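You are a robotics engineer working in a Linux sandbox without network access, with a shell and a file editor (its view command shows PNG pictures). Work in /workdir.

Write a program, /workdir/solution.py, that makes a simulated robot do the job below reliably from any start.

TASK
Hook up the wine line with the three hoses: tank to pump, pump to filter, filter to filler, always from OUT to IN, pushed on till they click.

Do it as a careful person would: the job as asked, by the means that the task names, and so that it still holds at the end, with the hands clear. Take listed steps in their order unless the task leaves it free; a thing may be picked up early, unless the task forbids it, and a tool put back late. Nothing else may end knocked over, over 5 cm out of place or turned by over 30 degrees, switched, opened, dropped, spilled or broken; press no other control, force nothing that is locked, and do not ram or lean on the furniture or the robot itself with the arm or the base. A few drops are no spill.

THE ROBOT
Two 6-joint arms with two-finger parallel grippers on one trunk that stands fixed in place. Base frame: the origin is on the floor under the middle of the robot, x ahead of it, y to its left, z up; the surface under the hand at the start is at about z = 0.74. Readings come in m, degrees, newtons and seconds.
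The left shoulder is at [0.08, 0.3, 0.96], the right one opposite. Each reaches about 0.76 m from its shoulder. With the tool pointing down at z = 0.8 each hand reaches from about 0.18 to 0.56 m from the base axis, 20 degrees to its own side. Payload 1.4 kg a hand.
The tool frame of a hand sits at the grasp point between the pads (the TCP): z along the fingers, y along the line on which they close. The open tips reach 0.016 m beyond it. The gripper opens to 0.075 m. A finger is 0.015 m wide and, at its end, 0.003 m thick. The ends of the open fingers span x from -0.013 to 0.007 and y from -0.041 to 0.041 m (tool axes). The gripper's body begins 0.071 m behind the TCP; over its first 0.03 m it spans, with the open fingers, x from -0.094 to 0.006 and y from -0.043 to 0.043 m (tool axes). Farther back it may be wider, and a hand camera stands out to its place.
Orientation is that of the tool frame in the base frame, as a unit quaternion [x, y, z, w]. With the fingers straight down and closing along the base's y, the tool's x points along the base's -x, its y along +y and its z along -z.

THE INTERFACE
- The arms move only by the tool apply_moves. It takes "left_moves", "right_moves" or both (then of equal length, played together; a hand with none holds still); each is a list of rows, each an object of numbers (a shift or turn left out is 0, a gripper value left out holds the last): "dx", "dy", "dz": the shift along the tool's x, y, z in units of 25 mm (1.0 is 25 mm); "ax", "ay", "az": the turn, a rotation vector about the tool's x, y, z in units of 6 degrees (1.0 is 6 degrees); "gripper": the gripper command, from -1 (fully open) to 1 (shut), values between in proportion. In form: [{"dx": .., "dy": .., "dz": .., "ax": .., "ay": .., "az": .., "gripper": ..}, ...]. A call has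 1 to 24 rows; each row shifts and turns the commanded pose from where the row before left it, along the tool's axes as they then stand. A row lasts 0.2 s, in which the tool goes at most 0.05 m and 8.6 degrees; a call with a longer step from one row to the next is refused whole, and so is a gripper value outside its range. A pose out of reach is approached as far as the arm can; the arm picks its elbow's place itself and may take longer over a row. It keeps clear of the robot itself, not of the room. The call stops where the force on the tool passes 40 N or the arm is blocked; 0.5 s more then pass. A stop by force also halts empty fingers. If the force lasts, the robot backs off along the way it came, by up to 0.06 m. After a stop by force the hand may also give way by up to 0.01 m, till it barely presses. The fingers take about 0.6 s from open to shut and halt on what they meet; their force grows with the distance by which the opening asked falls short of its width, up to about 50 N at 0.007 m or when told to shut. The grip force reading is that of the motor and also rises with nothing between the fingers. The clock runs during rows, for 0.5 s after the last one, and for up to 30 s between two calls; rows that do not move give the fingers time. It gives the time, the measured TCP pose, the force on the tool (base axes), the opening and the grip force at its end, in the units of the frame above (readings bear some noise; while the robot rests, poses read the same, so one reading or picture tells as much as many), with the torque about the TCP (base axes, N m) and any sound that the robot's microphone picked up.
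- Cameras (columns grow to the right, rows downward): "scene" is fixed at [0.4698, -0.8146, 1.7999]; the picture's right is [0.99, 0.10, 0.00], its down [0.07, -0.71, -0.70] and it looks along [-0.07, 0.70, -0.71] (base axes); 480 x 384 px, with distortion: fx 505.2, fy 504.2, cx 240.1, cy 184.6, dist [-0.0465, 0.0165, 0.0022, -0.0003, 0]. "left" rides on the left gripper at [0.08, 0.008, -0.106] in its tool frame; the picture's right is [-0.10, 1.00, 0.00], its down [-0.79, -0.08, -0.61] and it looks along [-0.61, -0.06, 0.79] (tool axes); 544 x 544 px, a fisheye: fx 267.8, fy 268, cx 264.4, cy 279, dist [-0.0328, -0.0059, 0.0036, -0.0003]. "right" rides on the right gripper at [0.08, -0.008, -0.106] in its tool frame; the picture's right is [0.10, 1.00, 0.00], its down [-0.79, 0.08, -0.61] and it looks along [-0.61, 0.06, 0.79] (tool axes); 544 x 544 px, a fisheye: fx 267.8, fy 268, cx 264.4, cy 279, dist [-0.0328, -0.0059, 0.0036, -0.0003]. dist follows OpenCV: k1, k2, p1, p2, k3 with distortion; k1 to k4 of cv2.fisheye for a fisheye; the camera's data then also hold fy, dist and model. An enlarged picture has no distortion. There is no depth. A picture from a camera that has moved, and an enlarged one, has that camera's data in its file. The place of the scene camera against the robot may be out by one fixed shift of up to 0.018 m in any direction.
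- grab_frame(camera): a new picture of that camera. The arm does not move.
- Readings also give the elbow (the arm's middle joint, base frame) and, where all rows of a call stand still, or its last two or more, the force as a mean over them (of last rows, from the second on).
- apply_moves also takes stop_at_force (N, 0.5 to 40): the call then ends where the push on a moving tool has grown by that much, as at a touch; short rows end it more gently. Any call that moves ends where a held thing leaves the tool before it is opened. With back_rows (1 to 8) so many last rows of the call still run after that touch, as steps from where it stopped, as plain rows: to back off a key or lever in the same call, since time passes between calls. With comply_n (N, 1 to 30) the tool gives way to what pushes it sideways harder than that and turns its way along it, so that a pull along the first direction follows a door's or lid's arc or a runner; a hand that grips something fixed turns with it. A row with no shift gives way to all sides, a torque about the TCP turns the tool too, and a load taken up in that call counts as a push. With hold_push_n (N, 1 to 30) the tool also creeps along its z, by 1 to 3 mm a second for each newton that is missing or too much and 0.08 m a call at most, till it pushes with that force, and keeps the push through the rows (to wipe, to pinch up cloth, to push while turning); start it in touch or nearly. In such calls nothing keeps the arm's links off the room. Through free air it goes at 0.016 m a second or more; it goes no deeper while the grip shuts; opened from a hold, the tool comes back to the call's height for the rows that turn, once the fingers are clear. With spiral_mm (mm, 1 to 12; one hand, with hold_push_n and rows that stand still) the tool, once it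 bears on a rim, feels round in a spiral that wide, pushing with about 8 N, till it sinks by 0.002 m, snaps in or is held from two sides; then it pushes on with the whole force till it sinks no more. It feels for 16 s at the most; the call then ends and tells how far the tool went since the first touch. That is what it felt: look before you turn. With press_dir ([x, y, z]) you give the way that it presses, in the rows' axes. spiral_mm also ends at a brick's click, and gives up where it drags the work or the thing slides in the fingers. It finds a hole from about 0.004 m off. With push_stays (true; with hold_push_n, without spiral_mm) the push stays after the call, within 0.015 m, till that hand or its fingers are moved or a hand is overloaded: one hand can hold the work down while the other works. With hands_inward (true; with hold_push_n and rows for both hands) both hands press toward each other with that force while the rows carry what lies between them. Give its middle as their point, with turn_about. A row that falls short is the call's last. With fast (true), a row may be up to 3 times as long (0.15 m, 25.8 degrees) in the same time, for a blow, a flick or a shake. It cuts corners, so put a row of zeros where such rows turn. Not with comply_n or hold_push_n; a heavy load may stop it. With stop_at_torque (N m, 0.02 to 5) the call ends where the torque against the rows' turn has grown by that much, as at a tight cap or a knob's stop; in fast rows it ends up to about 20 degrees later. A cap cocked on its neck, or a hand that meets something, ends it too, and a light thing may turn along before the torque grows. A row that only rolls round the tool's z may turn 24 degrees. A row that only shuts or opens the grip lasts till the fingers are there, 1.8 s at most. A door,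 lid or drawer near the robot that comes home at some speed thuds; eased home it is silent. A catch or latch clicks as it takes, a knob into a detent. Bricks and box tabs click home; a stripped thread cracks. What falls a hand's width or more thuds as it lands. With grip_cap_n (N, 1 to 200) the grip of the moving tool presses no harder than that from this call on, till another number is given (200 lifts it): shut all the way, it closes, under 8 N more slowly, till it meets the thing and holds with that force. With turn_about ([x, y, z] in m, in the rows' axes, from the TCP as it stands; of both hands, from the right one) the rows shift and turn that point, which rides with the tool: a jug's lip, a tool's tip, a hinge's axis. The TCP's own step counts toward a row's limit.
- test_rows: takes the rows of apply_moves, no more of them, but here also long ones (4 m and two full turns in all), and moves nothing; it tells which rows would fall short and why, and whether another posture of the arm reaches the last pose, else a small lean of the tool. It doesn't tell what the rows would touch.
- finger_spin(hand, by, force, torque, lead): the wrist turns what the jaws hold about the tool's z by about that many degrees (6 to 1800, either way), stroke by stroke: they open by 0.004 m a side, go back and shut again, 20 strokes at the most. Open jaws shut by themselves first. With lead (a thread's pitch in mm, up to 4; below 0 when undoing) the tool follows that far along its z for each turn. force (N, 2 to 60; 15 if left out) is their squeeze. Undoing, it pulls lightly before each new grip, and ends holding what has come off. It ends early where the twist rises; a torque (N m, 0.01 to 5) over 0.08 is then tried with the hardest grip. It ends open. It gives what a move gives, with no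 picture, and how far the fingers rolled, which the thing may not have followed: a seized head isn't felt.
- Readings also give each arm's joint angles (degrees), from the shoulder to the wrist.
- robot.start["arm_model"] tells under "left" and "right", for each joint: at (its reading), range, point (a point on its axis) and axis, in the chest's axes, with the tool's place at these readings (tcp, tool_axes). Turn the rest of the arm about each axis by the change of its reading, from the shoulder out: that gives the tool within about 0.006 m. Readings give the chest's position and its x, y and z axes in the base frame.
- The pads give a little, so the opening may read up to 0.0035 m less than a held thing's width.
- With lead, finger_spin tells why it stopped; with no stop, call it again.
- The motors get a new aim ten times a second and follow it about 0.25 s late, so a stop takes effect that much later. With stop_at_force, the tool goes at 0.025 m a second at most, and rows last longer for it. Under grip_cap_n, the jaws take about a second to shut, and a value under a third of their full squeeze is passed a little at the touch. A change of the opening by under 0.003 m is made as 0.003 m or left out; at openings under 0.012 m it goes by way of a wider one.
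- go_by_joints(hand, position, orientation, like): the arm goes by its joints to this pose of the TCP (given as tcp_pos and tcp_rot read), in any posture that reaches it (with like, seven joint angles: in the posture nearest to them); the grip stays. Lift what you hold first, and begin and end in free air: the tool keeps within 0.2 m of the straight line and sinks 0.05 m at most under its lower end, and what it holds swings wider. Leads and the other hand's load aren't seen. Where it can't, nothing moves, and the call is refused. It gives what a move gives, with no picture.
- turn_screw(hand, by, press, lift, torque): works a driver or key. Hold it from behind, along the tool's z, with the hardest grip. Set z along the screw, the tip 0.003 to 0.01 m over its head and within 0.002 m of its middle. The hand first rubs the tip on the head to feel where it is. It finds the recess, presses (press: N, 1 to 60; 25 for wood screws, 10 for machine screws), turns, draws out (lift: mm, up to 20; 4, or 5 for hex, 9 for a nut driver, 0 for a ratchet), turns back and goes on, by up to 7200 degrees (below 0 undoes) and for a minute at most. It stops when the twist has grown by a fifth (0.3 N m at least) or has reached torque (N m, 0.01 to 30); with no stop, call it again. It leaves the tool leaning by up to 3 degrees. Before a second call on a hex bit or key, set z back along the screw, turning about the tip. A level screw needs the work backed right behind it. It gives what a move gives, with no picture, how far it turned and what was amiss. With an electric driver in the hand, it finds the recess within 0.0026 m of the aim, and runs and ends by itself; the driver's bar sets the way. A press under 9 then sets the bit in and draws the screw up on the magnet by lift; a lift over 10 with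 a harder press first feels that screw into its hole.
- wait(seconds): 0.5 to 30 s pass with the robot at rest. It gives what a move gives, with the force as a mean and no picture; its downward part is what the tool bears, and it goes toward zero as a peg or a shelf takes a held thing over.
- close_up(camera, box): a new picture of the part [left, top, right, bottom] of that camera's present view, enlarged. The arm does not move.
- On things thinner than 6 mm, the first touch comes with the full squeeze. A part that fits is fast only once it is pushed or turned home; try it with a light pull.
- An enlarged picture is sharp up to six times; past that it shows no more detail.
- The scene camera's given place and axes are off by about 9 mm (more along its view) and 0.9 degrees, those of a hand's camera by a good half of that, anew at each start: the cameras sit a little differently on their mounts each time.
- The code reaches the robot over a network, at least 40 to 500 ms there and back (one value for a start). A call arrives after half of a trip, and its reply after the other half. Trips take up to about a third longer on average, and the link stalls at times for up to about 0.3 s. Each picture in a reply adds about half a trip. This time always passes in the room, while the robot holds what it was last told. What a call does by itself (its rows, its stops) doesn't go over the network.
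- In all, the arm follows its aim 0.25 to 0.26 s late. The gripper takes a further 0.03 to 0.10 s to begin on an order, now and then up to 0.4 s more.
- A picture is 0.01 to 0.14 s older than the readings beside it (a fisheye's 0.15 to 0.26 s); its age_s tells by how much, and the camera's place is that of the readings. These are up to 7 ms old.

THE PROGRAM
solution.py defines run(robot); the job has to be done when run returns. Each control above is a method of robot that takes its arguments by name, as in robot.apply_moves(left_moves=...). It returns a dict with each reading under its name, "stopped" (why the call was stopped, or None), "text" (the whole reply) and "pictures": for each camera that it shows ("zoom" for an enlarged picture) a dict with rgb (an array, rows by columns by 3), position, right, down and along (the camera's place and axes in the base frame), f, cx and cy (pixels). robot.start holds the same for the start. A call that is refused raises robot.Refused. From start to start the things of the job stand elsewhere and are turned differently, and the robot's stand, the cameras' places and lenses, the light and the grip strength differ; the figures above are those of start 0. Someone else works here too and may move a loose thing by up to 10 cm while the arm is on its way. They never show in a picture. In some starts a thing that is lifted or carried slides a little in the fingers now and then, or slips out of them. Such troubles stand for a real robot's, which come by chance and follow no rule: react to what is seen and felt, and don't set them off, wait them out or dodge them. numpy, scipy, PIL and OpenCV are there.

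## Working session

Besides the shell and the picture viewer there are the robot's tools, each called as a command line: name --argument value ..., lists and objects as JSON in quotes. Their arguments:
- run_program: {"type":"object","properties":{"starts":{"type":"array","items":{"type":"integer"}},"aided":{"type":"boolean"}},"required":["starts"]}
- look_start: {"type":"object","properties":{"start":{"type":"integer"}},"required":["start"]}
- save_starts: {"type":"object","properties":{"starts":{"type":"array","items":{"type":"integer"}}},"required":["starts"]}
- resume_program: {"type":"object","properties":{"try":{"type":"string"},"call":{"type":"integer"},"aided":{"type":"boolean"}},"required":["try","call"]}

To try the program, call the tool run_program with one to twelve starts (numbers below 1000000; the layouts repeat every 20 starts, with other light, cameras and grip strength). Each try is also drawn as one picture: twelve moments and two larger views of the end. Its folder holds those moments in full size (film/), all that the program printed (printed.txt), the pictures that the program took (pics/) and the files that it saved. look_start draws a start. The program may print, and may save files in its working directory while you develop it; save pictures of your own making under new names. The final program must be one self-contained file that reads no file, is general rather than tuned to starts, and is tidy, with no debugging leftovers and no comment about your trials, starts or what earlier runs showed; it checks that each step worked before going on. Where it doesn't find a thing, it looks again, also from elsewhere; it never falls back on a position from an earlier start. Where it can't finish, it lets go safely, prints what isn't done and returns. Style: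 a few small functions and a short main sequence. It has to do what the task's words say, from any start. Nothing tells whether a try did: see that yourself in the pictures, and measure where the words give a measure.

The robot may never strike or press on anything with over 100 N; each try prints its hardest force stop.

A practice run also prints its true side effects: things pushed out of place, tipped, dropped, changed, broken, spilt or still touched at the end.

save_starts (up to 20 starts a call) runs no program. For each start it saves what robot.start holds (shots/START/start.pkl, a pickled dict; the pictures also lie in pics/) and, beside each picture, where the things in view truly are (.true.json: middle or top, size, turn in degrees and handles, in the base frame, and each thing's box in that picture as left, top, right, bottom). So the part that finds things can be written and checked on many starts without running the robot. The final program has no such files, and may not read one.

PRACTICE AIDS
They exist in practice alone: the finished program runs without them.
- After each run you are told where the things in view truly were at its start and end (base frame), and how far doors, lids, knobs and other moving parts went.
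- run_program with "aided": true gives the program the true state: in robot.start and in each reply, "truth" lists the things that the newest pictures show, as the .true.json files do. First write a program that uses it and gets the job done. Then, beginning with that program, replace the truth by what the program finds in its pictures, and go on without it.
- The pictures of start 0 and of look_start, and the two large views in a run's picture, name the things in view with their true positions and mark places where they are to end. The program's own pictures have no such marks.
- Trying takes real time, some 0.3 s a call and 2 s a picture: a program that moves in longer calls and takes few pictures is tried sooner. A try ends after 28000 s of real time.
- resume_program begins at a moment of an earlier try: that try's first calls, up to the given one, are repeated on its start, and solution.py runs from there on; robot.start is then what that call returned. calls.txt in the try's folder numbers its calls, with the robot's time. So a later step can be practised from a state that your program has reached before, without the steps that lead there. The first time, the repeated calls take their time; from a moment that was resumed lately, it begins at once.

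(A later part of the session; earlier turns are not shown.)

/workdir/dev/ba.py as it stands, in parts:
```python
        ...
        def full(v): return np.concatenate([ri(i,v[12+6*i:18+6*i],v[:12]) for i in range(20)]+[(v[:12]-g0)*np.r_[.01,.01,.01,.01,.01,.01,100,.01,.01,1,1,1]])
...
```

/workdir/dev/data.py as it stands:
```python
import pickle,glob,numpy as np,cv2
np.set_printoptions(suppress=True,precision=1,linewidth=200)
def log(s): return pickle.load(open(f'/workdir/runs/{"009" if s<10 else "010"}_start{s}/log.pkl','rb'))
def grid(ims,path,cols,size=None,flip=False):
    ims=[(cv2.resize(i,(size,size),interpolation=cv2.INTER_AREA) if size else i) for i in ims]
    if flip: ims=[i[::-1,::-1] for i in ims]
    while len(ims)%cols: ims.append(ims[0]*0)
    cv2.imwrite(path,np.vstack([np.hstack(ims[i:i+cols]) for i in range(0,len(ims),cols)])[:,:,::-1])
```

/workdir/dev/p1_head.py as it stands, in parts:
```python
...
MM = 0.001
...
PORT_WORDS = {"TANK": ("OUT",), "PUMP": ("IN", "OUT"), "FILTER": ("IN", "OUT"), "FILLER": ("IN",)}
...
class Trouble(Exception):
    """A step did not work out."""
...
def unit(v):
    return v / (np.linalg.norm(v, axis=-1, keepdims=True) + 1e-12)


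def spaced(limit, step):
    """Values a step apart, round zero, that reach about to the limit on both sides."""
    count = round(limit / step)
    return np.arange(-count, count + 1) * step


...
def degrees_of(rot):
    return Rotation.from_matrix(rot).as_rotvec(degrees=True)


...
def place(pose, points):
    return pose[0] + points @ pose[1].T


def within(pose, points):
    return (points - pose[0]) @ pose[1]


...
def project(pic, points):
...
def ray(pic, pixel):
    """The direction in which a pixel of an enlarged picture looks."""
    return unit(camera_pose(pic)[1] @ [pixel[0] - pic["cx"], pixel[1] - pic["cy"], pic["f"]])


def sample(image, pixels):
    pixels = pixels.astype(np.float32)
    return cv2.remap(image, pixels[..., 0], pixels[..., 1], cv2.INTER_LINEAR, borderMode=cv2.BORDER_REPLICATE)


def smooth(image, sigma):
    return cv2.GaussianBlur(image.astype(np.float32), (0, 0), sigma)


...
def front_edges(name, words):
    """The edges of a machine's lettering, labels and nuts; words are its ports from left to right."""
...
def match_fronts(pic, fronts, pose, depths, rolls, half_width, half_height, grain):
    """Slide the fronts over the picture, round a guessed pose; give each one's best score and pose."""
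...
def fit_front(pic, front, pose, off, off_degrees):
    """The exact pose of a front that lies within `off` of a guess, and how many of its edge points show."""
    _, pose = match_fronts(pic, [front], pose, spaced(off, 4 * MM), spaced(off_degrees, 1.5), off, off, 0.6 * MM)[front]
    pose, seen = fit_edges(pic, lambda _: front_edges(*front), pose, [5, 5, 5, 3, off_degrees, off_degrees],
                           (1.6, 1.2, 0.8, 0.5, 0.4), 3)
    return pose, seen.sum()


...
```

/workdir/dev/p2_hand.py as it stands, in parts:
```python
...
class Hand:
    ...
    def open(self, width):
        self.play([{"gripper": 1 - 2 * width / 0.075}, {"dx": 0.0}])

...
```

View /workdir/view/s.png

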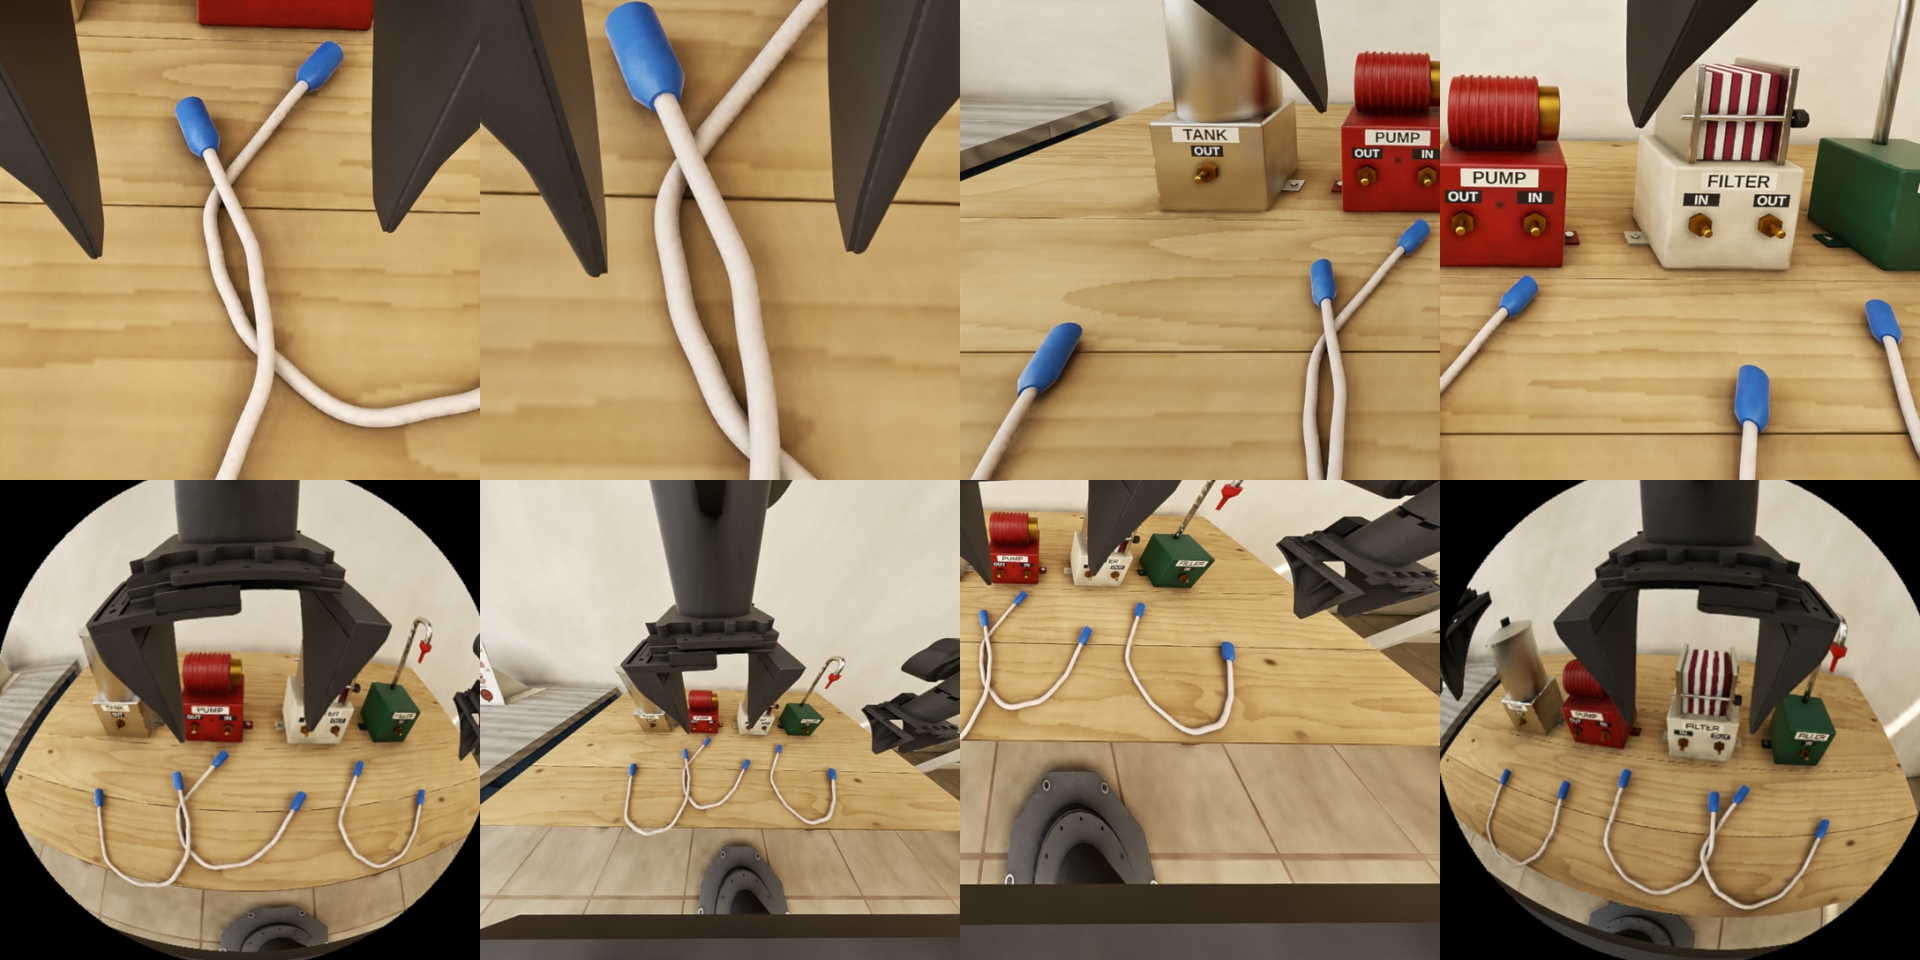

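```bash
cd /workdir/dev && cat > p1b_tips.py <<'E'


# ---------------------------------------------------------------- the fingertips

def fingertip_ray(pic, guess, onward):
    """The direction in which the camera sees the end of the dark finger near a guessed point."""
    at = project(pic, guess)
    onward = unit(project(pic, guess + onward * MM) - at)
    scale = pic["f"] * MM / np.linalg.norm(guess - pic["position"])
    bright = smooth(pic["rgb"], 1.0).max(2)
    pixels = np.dstack(np.indices(bright.shape)[::-1])
    window = np.linalg.norm(pixels - at, axis=2) < 18 * scale
    level = np.percentile(bright[window], [4, 70]) @ [0.6, 0.4]
    parts, count = ndimage.label(ndimage.binary_opening(window & (bright < level), np.ones((4, 4))))
    if not count:
        raise Trouble("a fingertip does not show")
    finger = pixels[parts == np.bincount(parts.ravel())[1:].argmax() + 1]
    ahead = finger @ onward
    end = finger[ahead > ahead.max() - scale].mean(0)
    return ray(pic, end + onward * (ahead.max() - end @ onward))


def fingertips_middle(pic, tool, width):
    """Midway between the fingertips' corners that face the camera, in the tool's axes as the camera has them."""
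    apart = (width + 3 * MM) * Y
    rays = [fingertip_ray(pic, place(tool, FINGERTIP + side * apart / 2), tool[1] @ [0.7, 0, 0.7]) @ tool[1]
            for side in (-1, 1)]
    lengths = np.linalg.lstsq(np.c_[-rays[0], rays[1]], apart, rcond=None)[0]
    return within(tool, np.asarray(pic["position"])) + lengths @ rays / 2
E
cat > t2.py <<'E'
from data import *
exec(open('p1_head.py').read()+open('p1b_tips.py').read()); FINGERTIP=np.array([5,0,16])*MM
A=[]
for s in range(20):
    L=log(s); row=[]
    for side in ('left','right'):
        a,b=[fingertips_middle(L[side,k]['pic'],L[side,k]['pose'],L[side,k]['width'])*1000 for k in ('tip75','tip36')]
        row+=[a,b-a]; A.append([a,b-a])
    print(s,*row)
A=np.array(A); print(A.mean(0),A.std(0))
E
python3 t2.py
```

```text
0 [14.2  1.5  9.8] [ 0.2 -0.1 -0.2] [ 5.2  0.7 19.7] [-0.   0.1  0.3]
1 [ 7.  -0.1 18.3] [-5.2  0.9  2.3] [ 2.8 -3.5 16.1] [ 0.2  0.  -0.5]
2 [ 6.8 -0.8 12.1] [ 0.7 -0.3 -0.2] [ 7.3 -4.7  9.7] [ 0.3  0.4 -0. ]
3 [ 1.  -4.7 15.8] [0.7 0.1 0.2] [ 2.9 -2.4 15.4] [ 0.4  0.1 -0.2]
4 [ 9.   0.2 14.2] [ 19.9   4.7 -24.7] [ 1.8 -1.9 20.4] [0.  0.2 0.6]
5 [ 8.7  2.5 14.9] [0.2 0.  0. ] [11.3  4.9 13.3] [ 0.4  0.4 -0.1]
6 [ 1.4 -0.8  6.2] [-0.4 -0.1  0.2] [ 5.8  2.1 10.5] [ 0.5  0.1 -0.6]
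7 [12.1  3.1 12.1] [0.1 0.3 0. ] [ 7.7 -1.9 14.8] [ 0.3  0.2 -0.3]
8 [-0.7 -5.4 25.5] [ 0.3  0.1 -0.5] [ 1.  -3.8 20. ] [ 0.6  0.2 -0.2]
9 [ 9.  -3.3 16.3] [ 0.9  0.5 -0.8] [ 9.3  3.6 18.5] [ 0.1  0.  -0.3]
10 [ 1.8 -5.5 24.5] [ 0.2  0.2 -0.3] [ 7.9 -1.4 15.2] [ 0.5  0.4 -0.8]
11 [-2.   3.4 12.2] [ 31.5   3.2 -31.8] [ 7.3 -0.  19.5] [ 0.4  0.1 -0.7]
12 [ 4.6  0.1 12.4] [ 0.5  0.1 -0.6] [ 6.2 -2.  20.1] [ 0.8 -0.  -0.7]
13 [ 5.1  4.3 17.8] [-0.1  0.2  0.3] [ 5.9  5.7 11.2] [-1.6 -0.   2.4]
14 [ 2.1  1.5 17.7] [ 0.1 -0.1  0.1] [ 9.9 -6.4 18.9] [ 9.2  0.7 -8.4]
15 [ 6.8  0.1 13.4] [ 0.3  0.1 -0.4] [ 7.6  1.9 14.3] [-0.2 -0.3 -0.4]
16 [ 9.9  5.1 16.6] [ 0.5 -0.4 -0.3] [ 4.4  3.4 11.9] [ 0.4 -0.4 -0.8]
17 [14.6  0.4 13. ] [ 0.1  0.1 -0.4] [-0.   7.6 19.9] [ 2.1 -1.3 -3.1]
18 [16.8  8.1  6.3] [-14.9  -5.6  15.9] [ 25.7  -0.2 -10.9] [-22.3   5.2  27.5]
19 [ 8.8 -0.5 16.3] [ 0.5  0.  -0.4] [-1.8 -1.8 13.8] [ 34.3   1.4 -38. ]
[[ 6.6  0.2 14.7]
 [ 1.6  0.3 -1.6]] [[ 5.3  3.5  5.9]
 [ 9.1  1.5 10.1]]
```

```bash
cd /workdir/dev && cat > t3.py <<'E'
from data import *
import time,sys
exec(open('p1_head.py').read())
fronts=[(n,w) for n in PORT_WORDS for w in permutations(PORT_WORDS[n])]
for s in map(int,sys.argv[1:]):
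    L=log(s)
    for side,sg in (('left',1),('right',-1)):
        for i,y in enumerate((0.33,0.10)):
            e=L[side,'front%d'%i]; pic=e['pic']; t=time.time()
            best=match_fronts(pic,fronts,(np.array([0.55,sg*y,0.79]),np.eye(3)),spaced(0.12,0.012),spaced(6,3),0.16,0.06,1.0*MM)
            t=time.time()-t; out=''
            for f,(sc,pose) in sorted(best.items(),key=lambda kv:-kv[1][0])[:3]:
                p,n=fit_front(pic,f,pose,0.012,3)
                out+=f' | {f[0]}{"".join(w[0] for w in f[1])} {sc:.2f} {n/len(front_edges(*f)[0]):.2f}'
                if n/len(front_edges(*f)[0])>0.6:
                    q=e['pose'][0]+(p[0]-e['pose'][0])@p[1]
                    out+=f' {np.round(p[0]*1000).astype(int)} {degrees_of(p[1])} -> {np.round(q*1000).astype(int)}'
            print(s,side[0],i,f'{t:.1f}s',out)
E
python3 t3.py 1 2 7
```

```text
1 l 0 4.7s  | TANKO 0.79 0.98 [521 272 804] [-2.6 -3.4  4.5] -> [517 264 796] | FILLERI 0.42 0.67 [521 272 804] [-4.7 -3.2 -0.2] -> [512 284 800] | PUMPIO 0.31 0.43
1 l 1 4.6s  | PUMPOI 0.63 0.97 [538  67 813] [-2.6 -3.   4.2] -> [520  60 796] | PUMPIO 0.60 0.87 [538  67 813] [-2.7 -3.1  3.9] -> [520  61 796] | FILTEROI 0.43 0.80 [538  67 813] [-2.6 -3.1  4.3] -> [520  60 796]
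1 r 0 4.4s  | FILLERI 0.80 0.95 [ 519 -357  800] [ 1.7 -2.4 -1. ] -> [ 515 -358  798] | TANKO 0.45 0.62 [ 518 -356  801] [ 2.9 -3.1  1.7] -> [ 506 -369  800] | FILTEROI 0.45 0.46
1 r 1 4.4s  | FILTERIO 0.69 0.97 [ 521 -151  807] [ 1.9 -3.  -0.4] -> [ 513 -155  797] | FILTEROI 0.61 0.84 [ 521 -151  807] [ 1.9 -2.7 -0.5] -> [ 514 -154  797] | PUMPIO 0.45 0.82 [ 520 -151  808] [ 1.7 -3.2 -0.9] -> [ 511 -153  796]
2 l 0 4.2s  | TANKO 0.80 0.98 [575 421 812] [ 5.4 -0.6 -2.5] -> [564 417 789] | PUMPOI 0.72 0.88 [561 216 795] [ 5.1 -0.7 -3.3] -> [558 215 791] | PUMPIO 0.58 0.79 [560 216 795] [ 5.1 -1.2 -3.4] -> [556 215 789]
2 l 1 4.3s  | PUMPOI 0.76 0.96 [561 216 795] [ 5.2 -0.2 -3.2] -> [560 214 792] | FILTERIO 0.73 0.96 [550  -3 774] [ 5.  -0.5 -3.5] -> [561  -5 790] | PUMPIO 0.62 0.86 [560 216 795] [ 5.3 -0.6 -3. ] -> [558 213 791]
2 r 0 4.4s  | FILLERI 0.80 0.92 [ 544 -237  756] [-1.2  4.9 -2.3] -> [ 561 -224  773] | FILTEROI 0.47 0.46 | FILTERIO 0.47 0.48
2 r 1 3.5s  | FILLERI 0.78 0.96 [ 544 -237  756] [-1.2  5.4 -2.2] -> [ 562 -225  775] | FILTERIO 0.66 0.96 [555 -31 749] [-1.   5.5 -2. ] -> [567 -20 774] | FILTEROI 0.53 0.86 [555 -31 749] [-1.1  5.7 -2.1] -> [567 -19 775]
7 l 0 3.1s  | TANKO 0.79 0.98 [503 418 779] [-1.6  0.5  0.8] -> [508 421 787] | PUMPOI 0.67 0.81 [502 212 787] [-1.7  0.4  0.4] -> [503 216 788] | PUMPIO 0.54 0.72 [501 212 787] [-1.9  0.1  0. ] -> [502 217 788]
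7 l 1 3.2s  | FILTERIO 0.73 0.98 [505  -9 793] [-2.   0.5 -0.1] -> [507  -3 787] | PUMPOI 0.71 0.94 [502 212 787] [-1.7  0.5  0.4] -> [504 216 789] | PUMPIO 0.60 0.84 [501 212 787] [-1.7  0.3  0.5] -> [502 215 789]
7 r 0 3.0s  | FILLERI 0.76 0.83 [ 512 -203  797] [ 0.5 -1.   1. ] -> [ 509 -207  794] | FILTERIO 0.45 0.39 | FILTEROI 0.45 0.39
7 r 1 3.0s  | FILLERI 0.84 0.98 [ 512 -203  797] [ 0.5 -1.   1.1] -> [ 509 -208  794] | FILTERIO 0.76 0.96 [510   3 798] [ 0.7 -1.2  1.4] -> [512  -3 792] | FILTEROI 0.65 0.85 [510   3 798] [ 0.6 -1.   1.4] -> [512  -3 792]
```

```bash
cd /workdir/dev && python3 - <<'E'
from data import *
grid([log(s)[side,k]['pic']['rgb'] for s,side,k in ((1,'left','tip36'),(4,'left','tip36'),(11,'left','tip36'),(14,'right','tip36'),(18,'left','tip75'),(18,'right','tip75'),(19,'right','tip36'),(17,'right','tip36'))],'../view/s.png',4,360,True)
E
```

```text
(no output)
```

View /workdir/view/s.png

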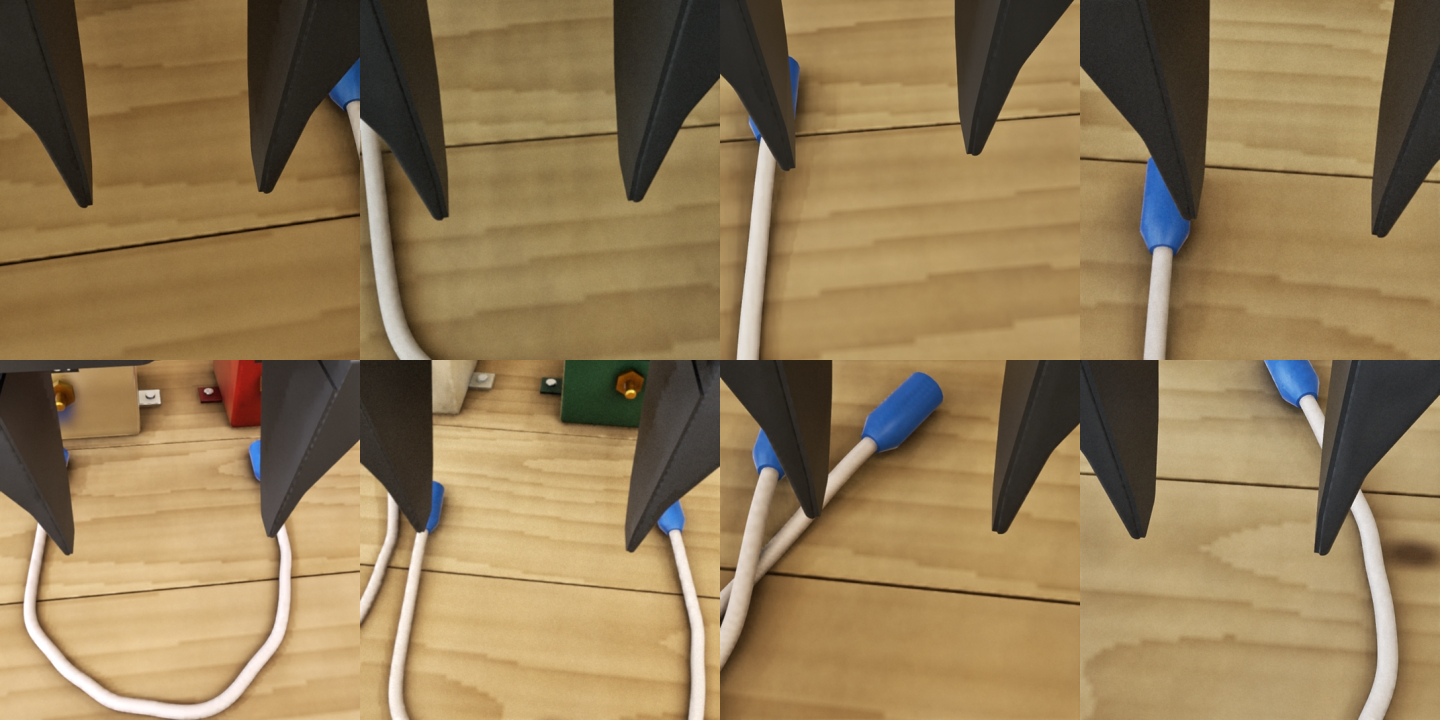

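```bash
cd /workdir/dev && python3 - <<'E'
import re
t=open('p1b_tips.py').read()
t=t.replace('''    bright = smooth(pic["rgb"], 1.0).max(2)
''','''    rgb = smooth(pic["rgb"], 1.0)
    bright = 3 * rgb.max(2) - 2 * rgb.min(2)
''').replace('< 18 * scale','< 22 * scale').replace('[4, 70]) @ [0.6, 0.4]','[5, 70]) @ [0.75, 0.25]')
open('p1b_tips.py','w').write(t)
E
python3 t2.py
```

```text
0 [14.1  1.5  9.7] [ 0.2  0.  -0. ] [ 5.2  0.8 19.6] [-0.1  0.1  0.3]
1 [ 1.8  0.6 20.2] [-0.   0.2  0.1] [ 2.7 -3.5 15.9] [ 0.2  0.1 -0.3]
2 [ 6.8 -0.8 11.9] [ 0.7 -0.3 -0.2] [ 7.2 -4.6  9.6] [0.4 0.4 0.1]
3 [ 0.7 -4.6 16.1] [ 1.   0.  -0.2] [ 2.8 -2.4 15.3] [ 0.3  0.2 -0.2]
4 [ 8.8  0.2 14.1] [ 0.1 -0.1  0.4] [ 1.6 -1.8 20.3] [0.1 0.1 0.5]
5 [ 8.6  2.5 14.6] [0.2 0.1 0.1] [11.2  4.9 13. ] [0.2 0.5 0.2]
6 [ 1.2 -0.6  6.2] [ 0.5 -0.8  2.5] [ 5.7  2.  10.4] [ 0.5  0.1 -0.5]
7 [12.1  3.2 12. ] [ 0.2  0.4 -0. ] [ 7.7 -1.8 14.6] [ 0.2  0.1 -0.2]
8 [-0.9 -5.4 25.3] [ 0.6  0.2 -0.6] [ 0.9 -3.9 19.8] [0.7 0.2 0. ]
9 [ 9.  -3.3 16.1] [ 0.7  0.5 -0.5] [ 9.1  3.6 18.4] [ 0.3  0.  -0.4]
10 [ 1.6 -5.5 24.5] [ 0.3  0.2 -0.4] [ 7.8 -1.3 14.9] [ 0.6  0.4 -0.7]
11 [-2.   3.4 12.1] [ 0.6 -0.1 -0.5] [ 7.2  0.  19.2] [ 0.5  0.1 -0.7]
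12 [ 4.5  0.1 12.3] [ 0.5  0.2 -0.7] [ 6.  -2.1 19.8] [ 0.8  0.1 -0.4]
13 [ 5.   4.3 17.6] [0.1 0.1 0.1] [ 4.1  5.3 13.2] [0.1 0.4 0.3]
14 [ 2.   1.5 17.5] [ 0.2 -0.1  0.1] [ 9.7 -6.4 18.6] [-0.1  0.   0.5]
15 [ 6.6  0.1 13.3] [ 0.4  0.1 -0.3] [ 7.2  1.7 14. ] [ 0.1 -0.1 -0.2]
16 [ 9.9  5.1 16.4] [ 0.2 -0.3  0.3] [ 4.2  3.4 11.7] [ 0.5 -0.4 -0.6]
17 [14.5  0.4 12.8] [ 0.3  0.1 -0.3] [ 1.6  6.6 17. ] [ 0.5 -0.1 -0.3]
18 [ 2.1  2.6 21.2] [-0.2 -0.2  0.7] [ 3.3  4.8 16.6] [ 0.1  0.2 -0.3]
19 [ 8.6 -0.5 16.2] [ 0.6  0.1 -0.3] [-1.8 -1.7 13.6] [ 0.3 -0.1 -0.1]
[[ 5.5  0.2 15.6]
 [ 0.3  0.1 -0.1]] [[4.1 3.3 4. ]
 [0.3 0.2 0.5]]
```

```bash
cd /workdir/dev && cat > t4.py <<'E'
from data import *
exec(open('p1_head.py').read())
G=np.dstack([*np.meshgrid(np.arange(0.10,0.68,MM),np.arange(-0.6,0.6,MM),indexing='ij'),np.full((580,1200),0.745)])
ims=[]
for s,side in ((2,'left'),(7,'left'),(19,'right'),(0,'left'),(14,'right'),(17,'left')):
    pic=log(s)[side,'top']['pic']; rgb=sample(pic['rgb'],project(pic,G))
    f=smooth(rgb,0.8); w=np.log(f.min(2)+10)
    hat=w-cv2.morphologyEx(w,cv2.MORPH_OPEN,cv2.getStructuringElement(cv2.MORPH_ELLIPSE,(21,21)))
    ims+=[rgb[::-1,::-1],np.dstack([np.clip(hat*400,0,255).astype(np.uint8)]*3)[::-1,::-1]]
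ims=[cv2.resize(i,None,fx=0.42,fy=0.42,interpolation=cv2.INTER_AREA) for i in ims]
grid(ims,'../view/s.png',4)
E
python3 t4.py
```

```text
Traceback (most recent call last):
  File "/workdir/dev/t4.py", line 3, in <module>
    G=np.dstack([*np.meshgrid(np.arange(0.10,0.68,MM),np.arange(-0.6,0.6,MM),indexing='ij'),np.full((580,1200),0.745)])
ValueError: all the input array dimensions except for the concatenation axis must match exactly, but along dimension 0, the array at index 0 has size 581 and the array at index 2 has size 580
```

View /workdir/view/s.png

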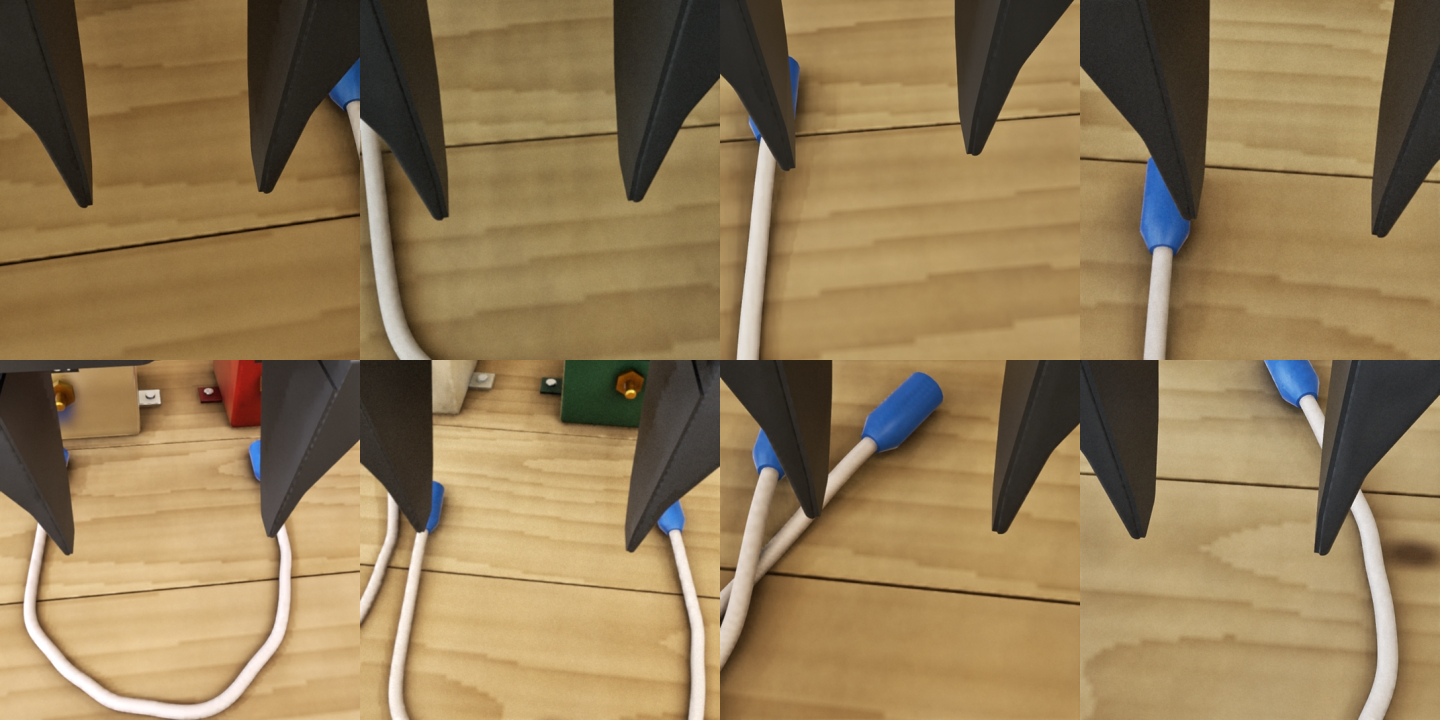

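```bash
cd /workdir/dev && sed -i 's/^G=.*/G=np.dstack([*np.mgrid[100:680,-600:600]*MM,np.full((580,1200),0.745)])/' t4.py && python3 t4.py && echo ok
```

```text
ok
```

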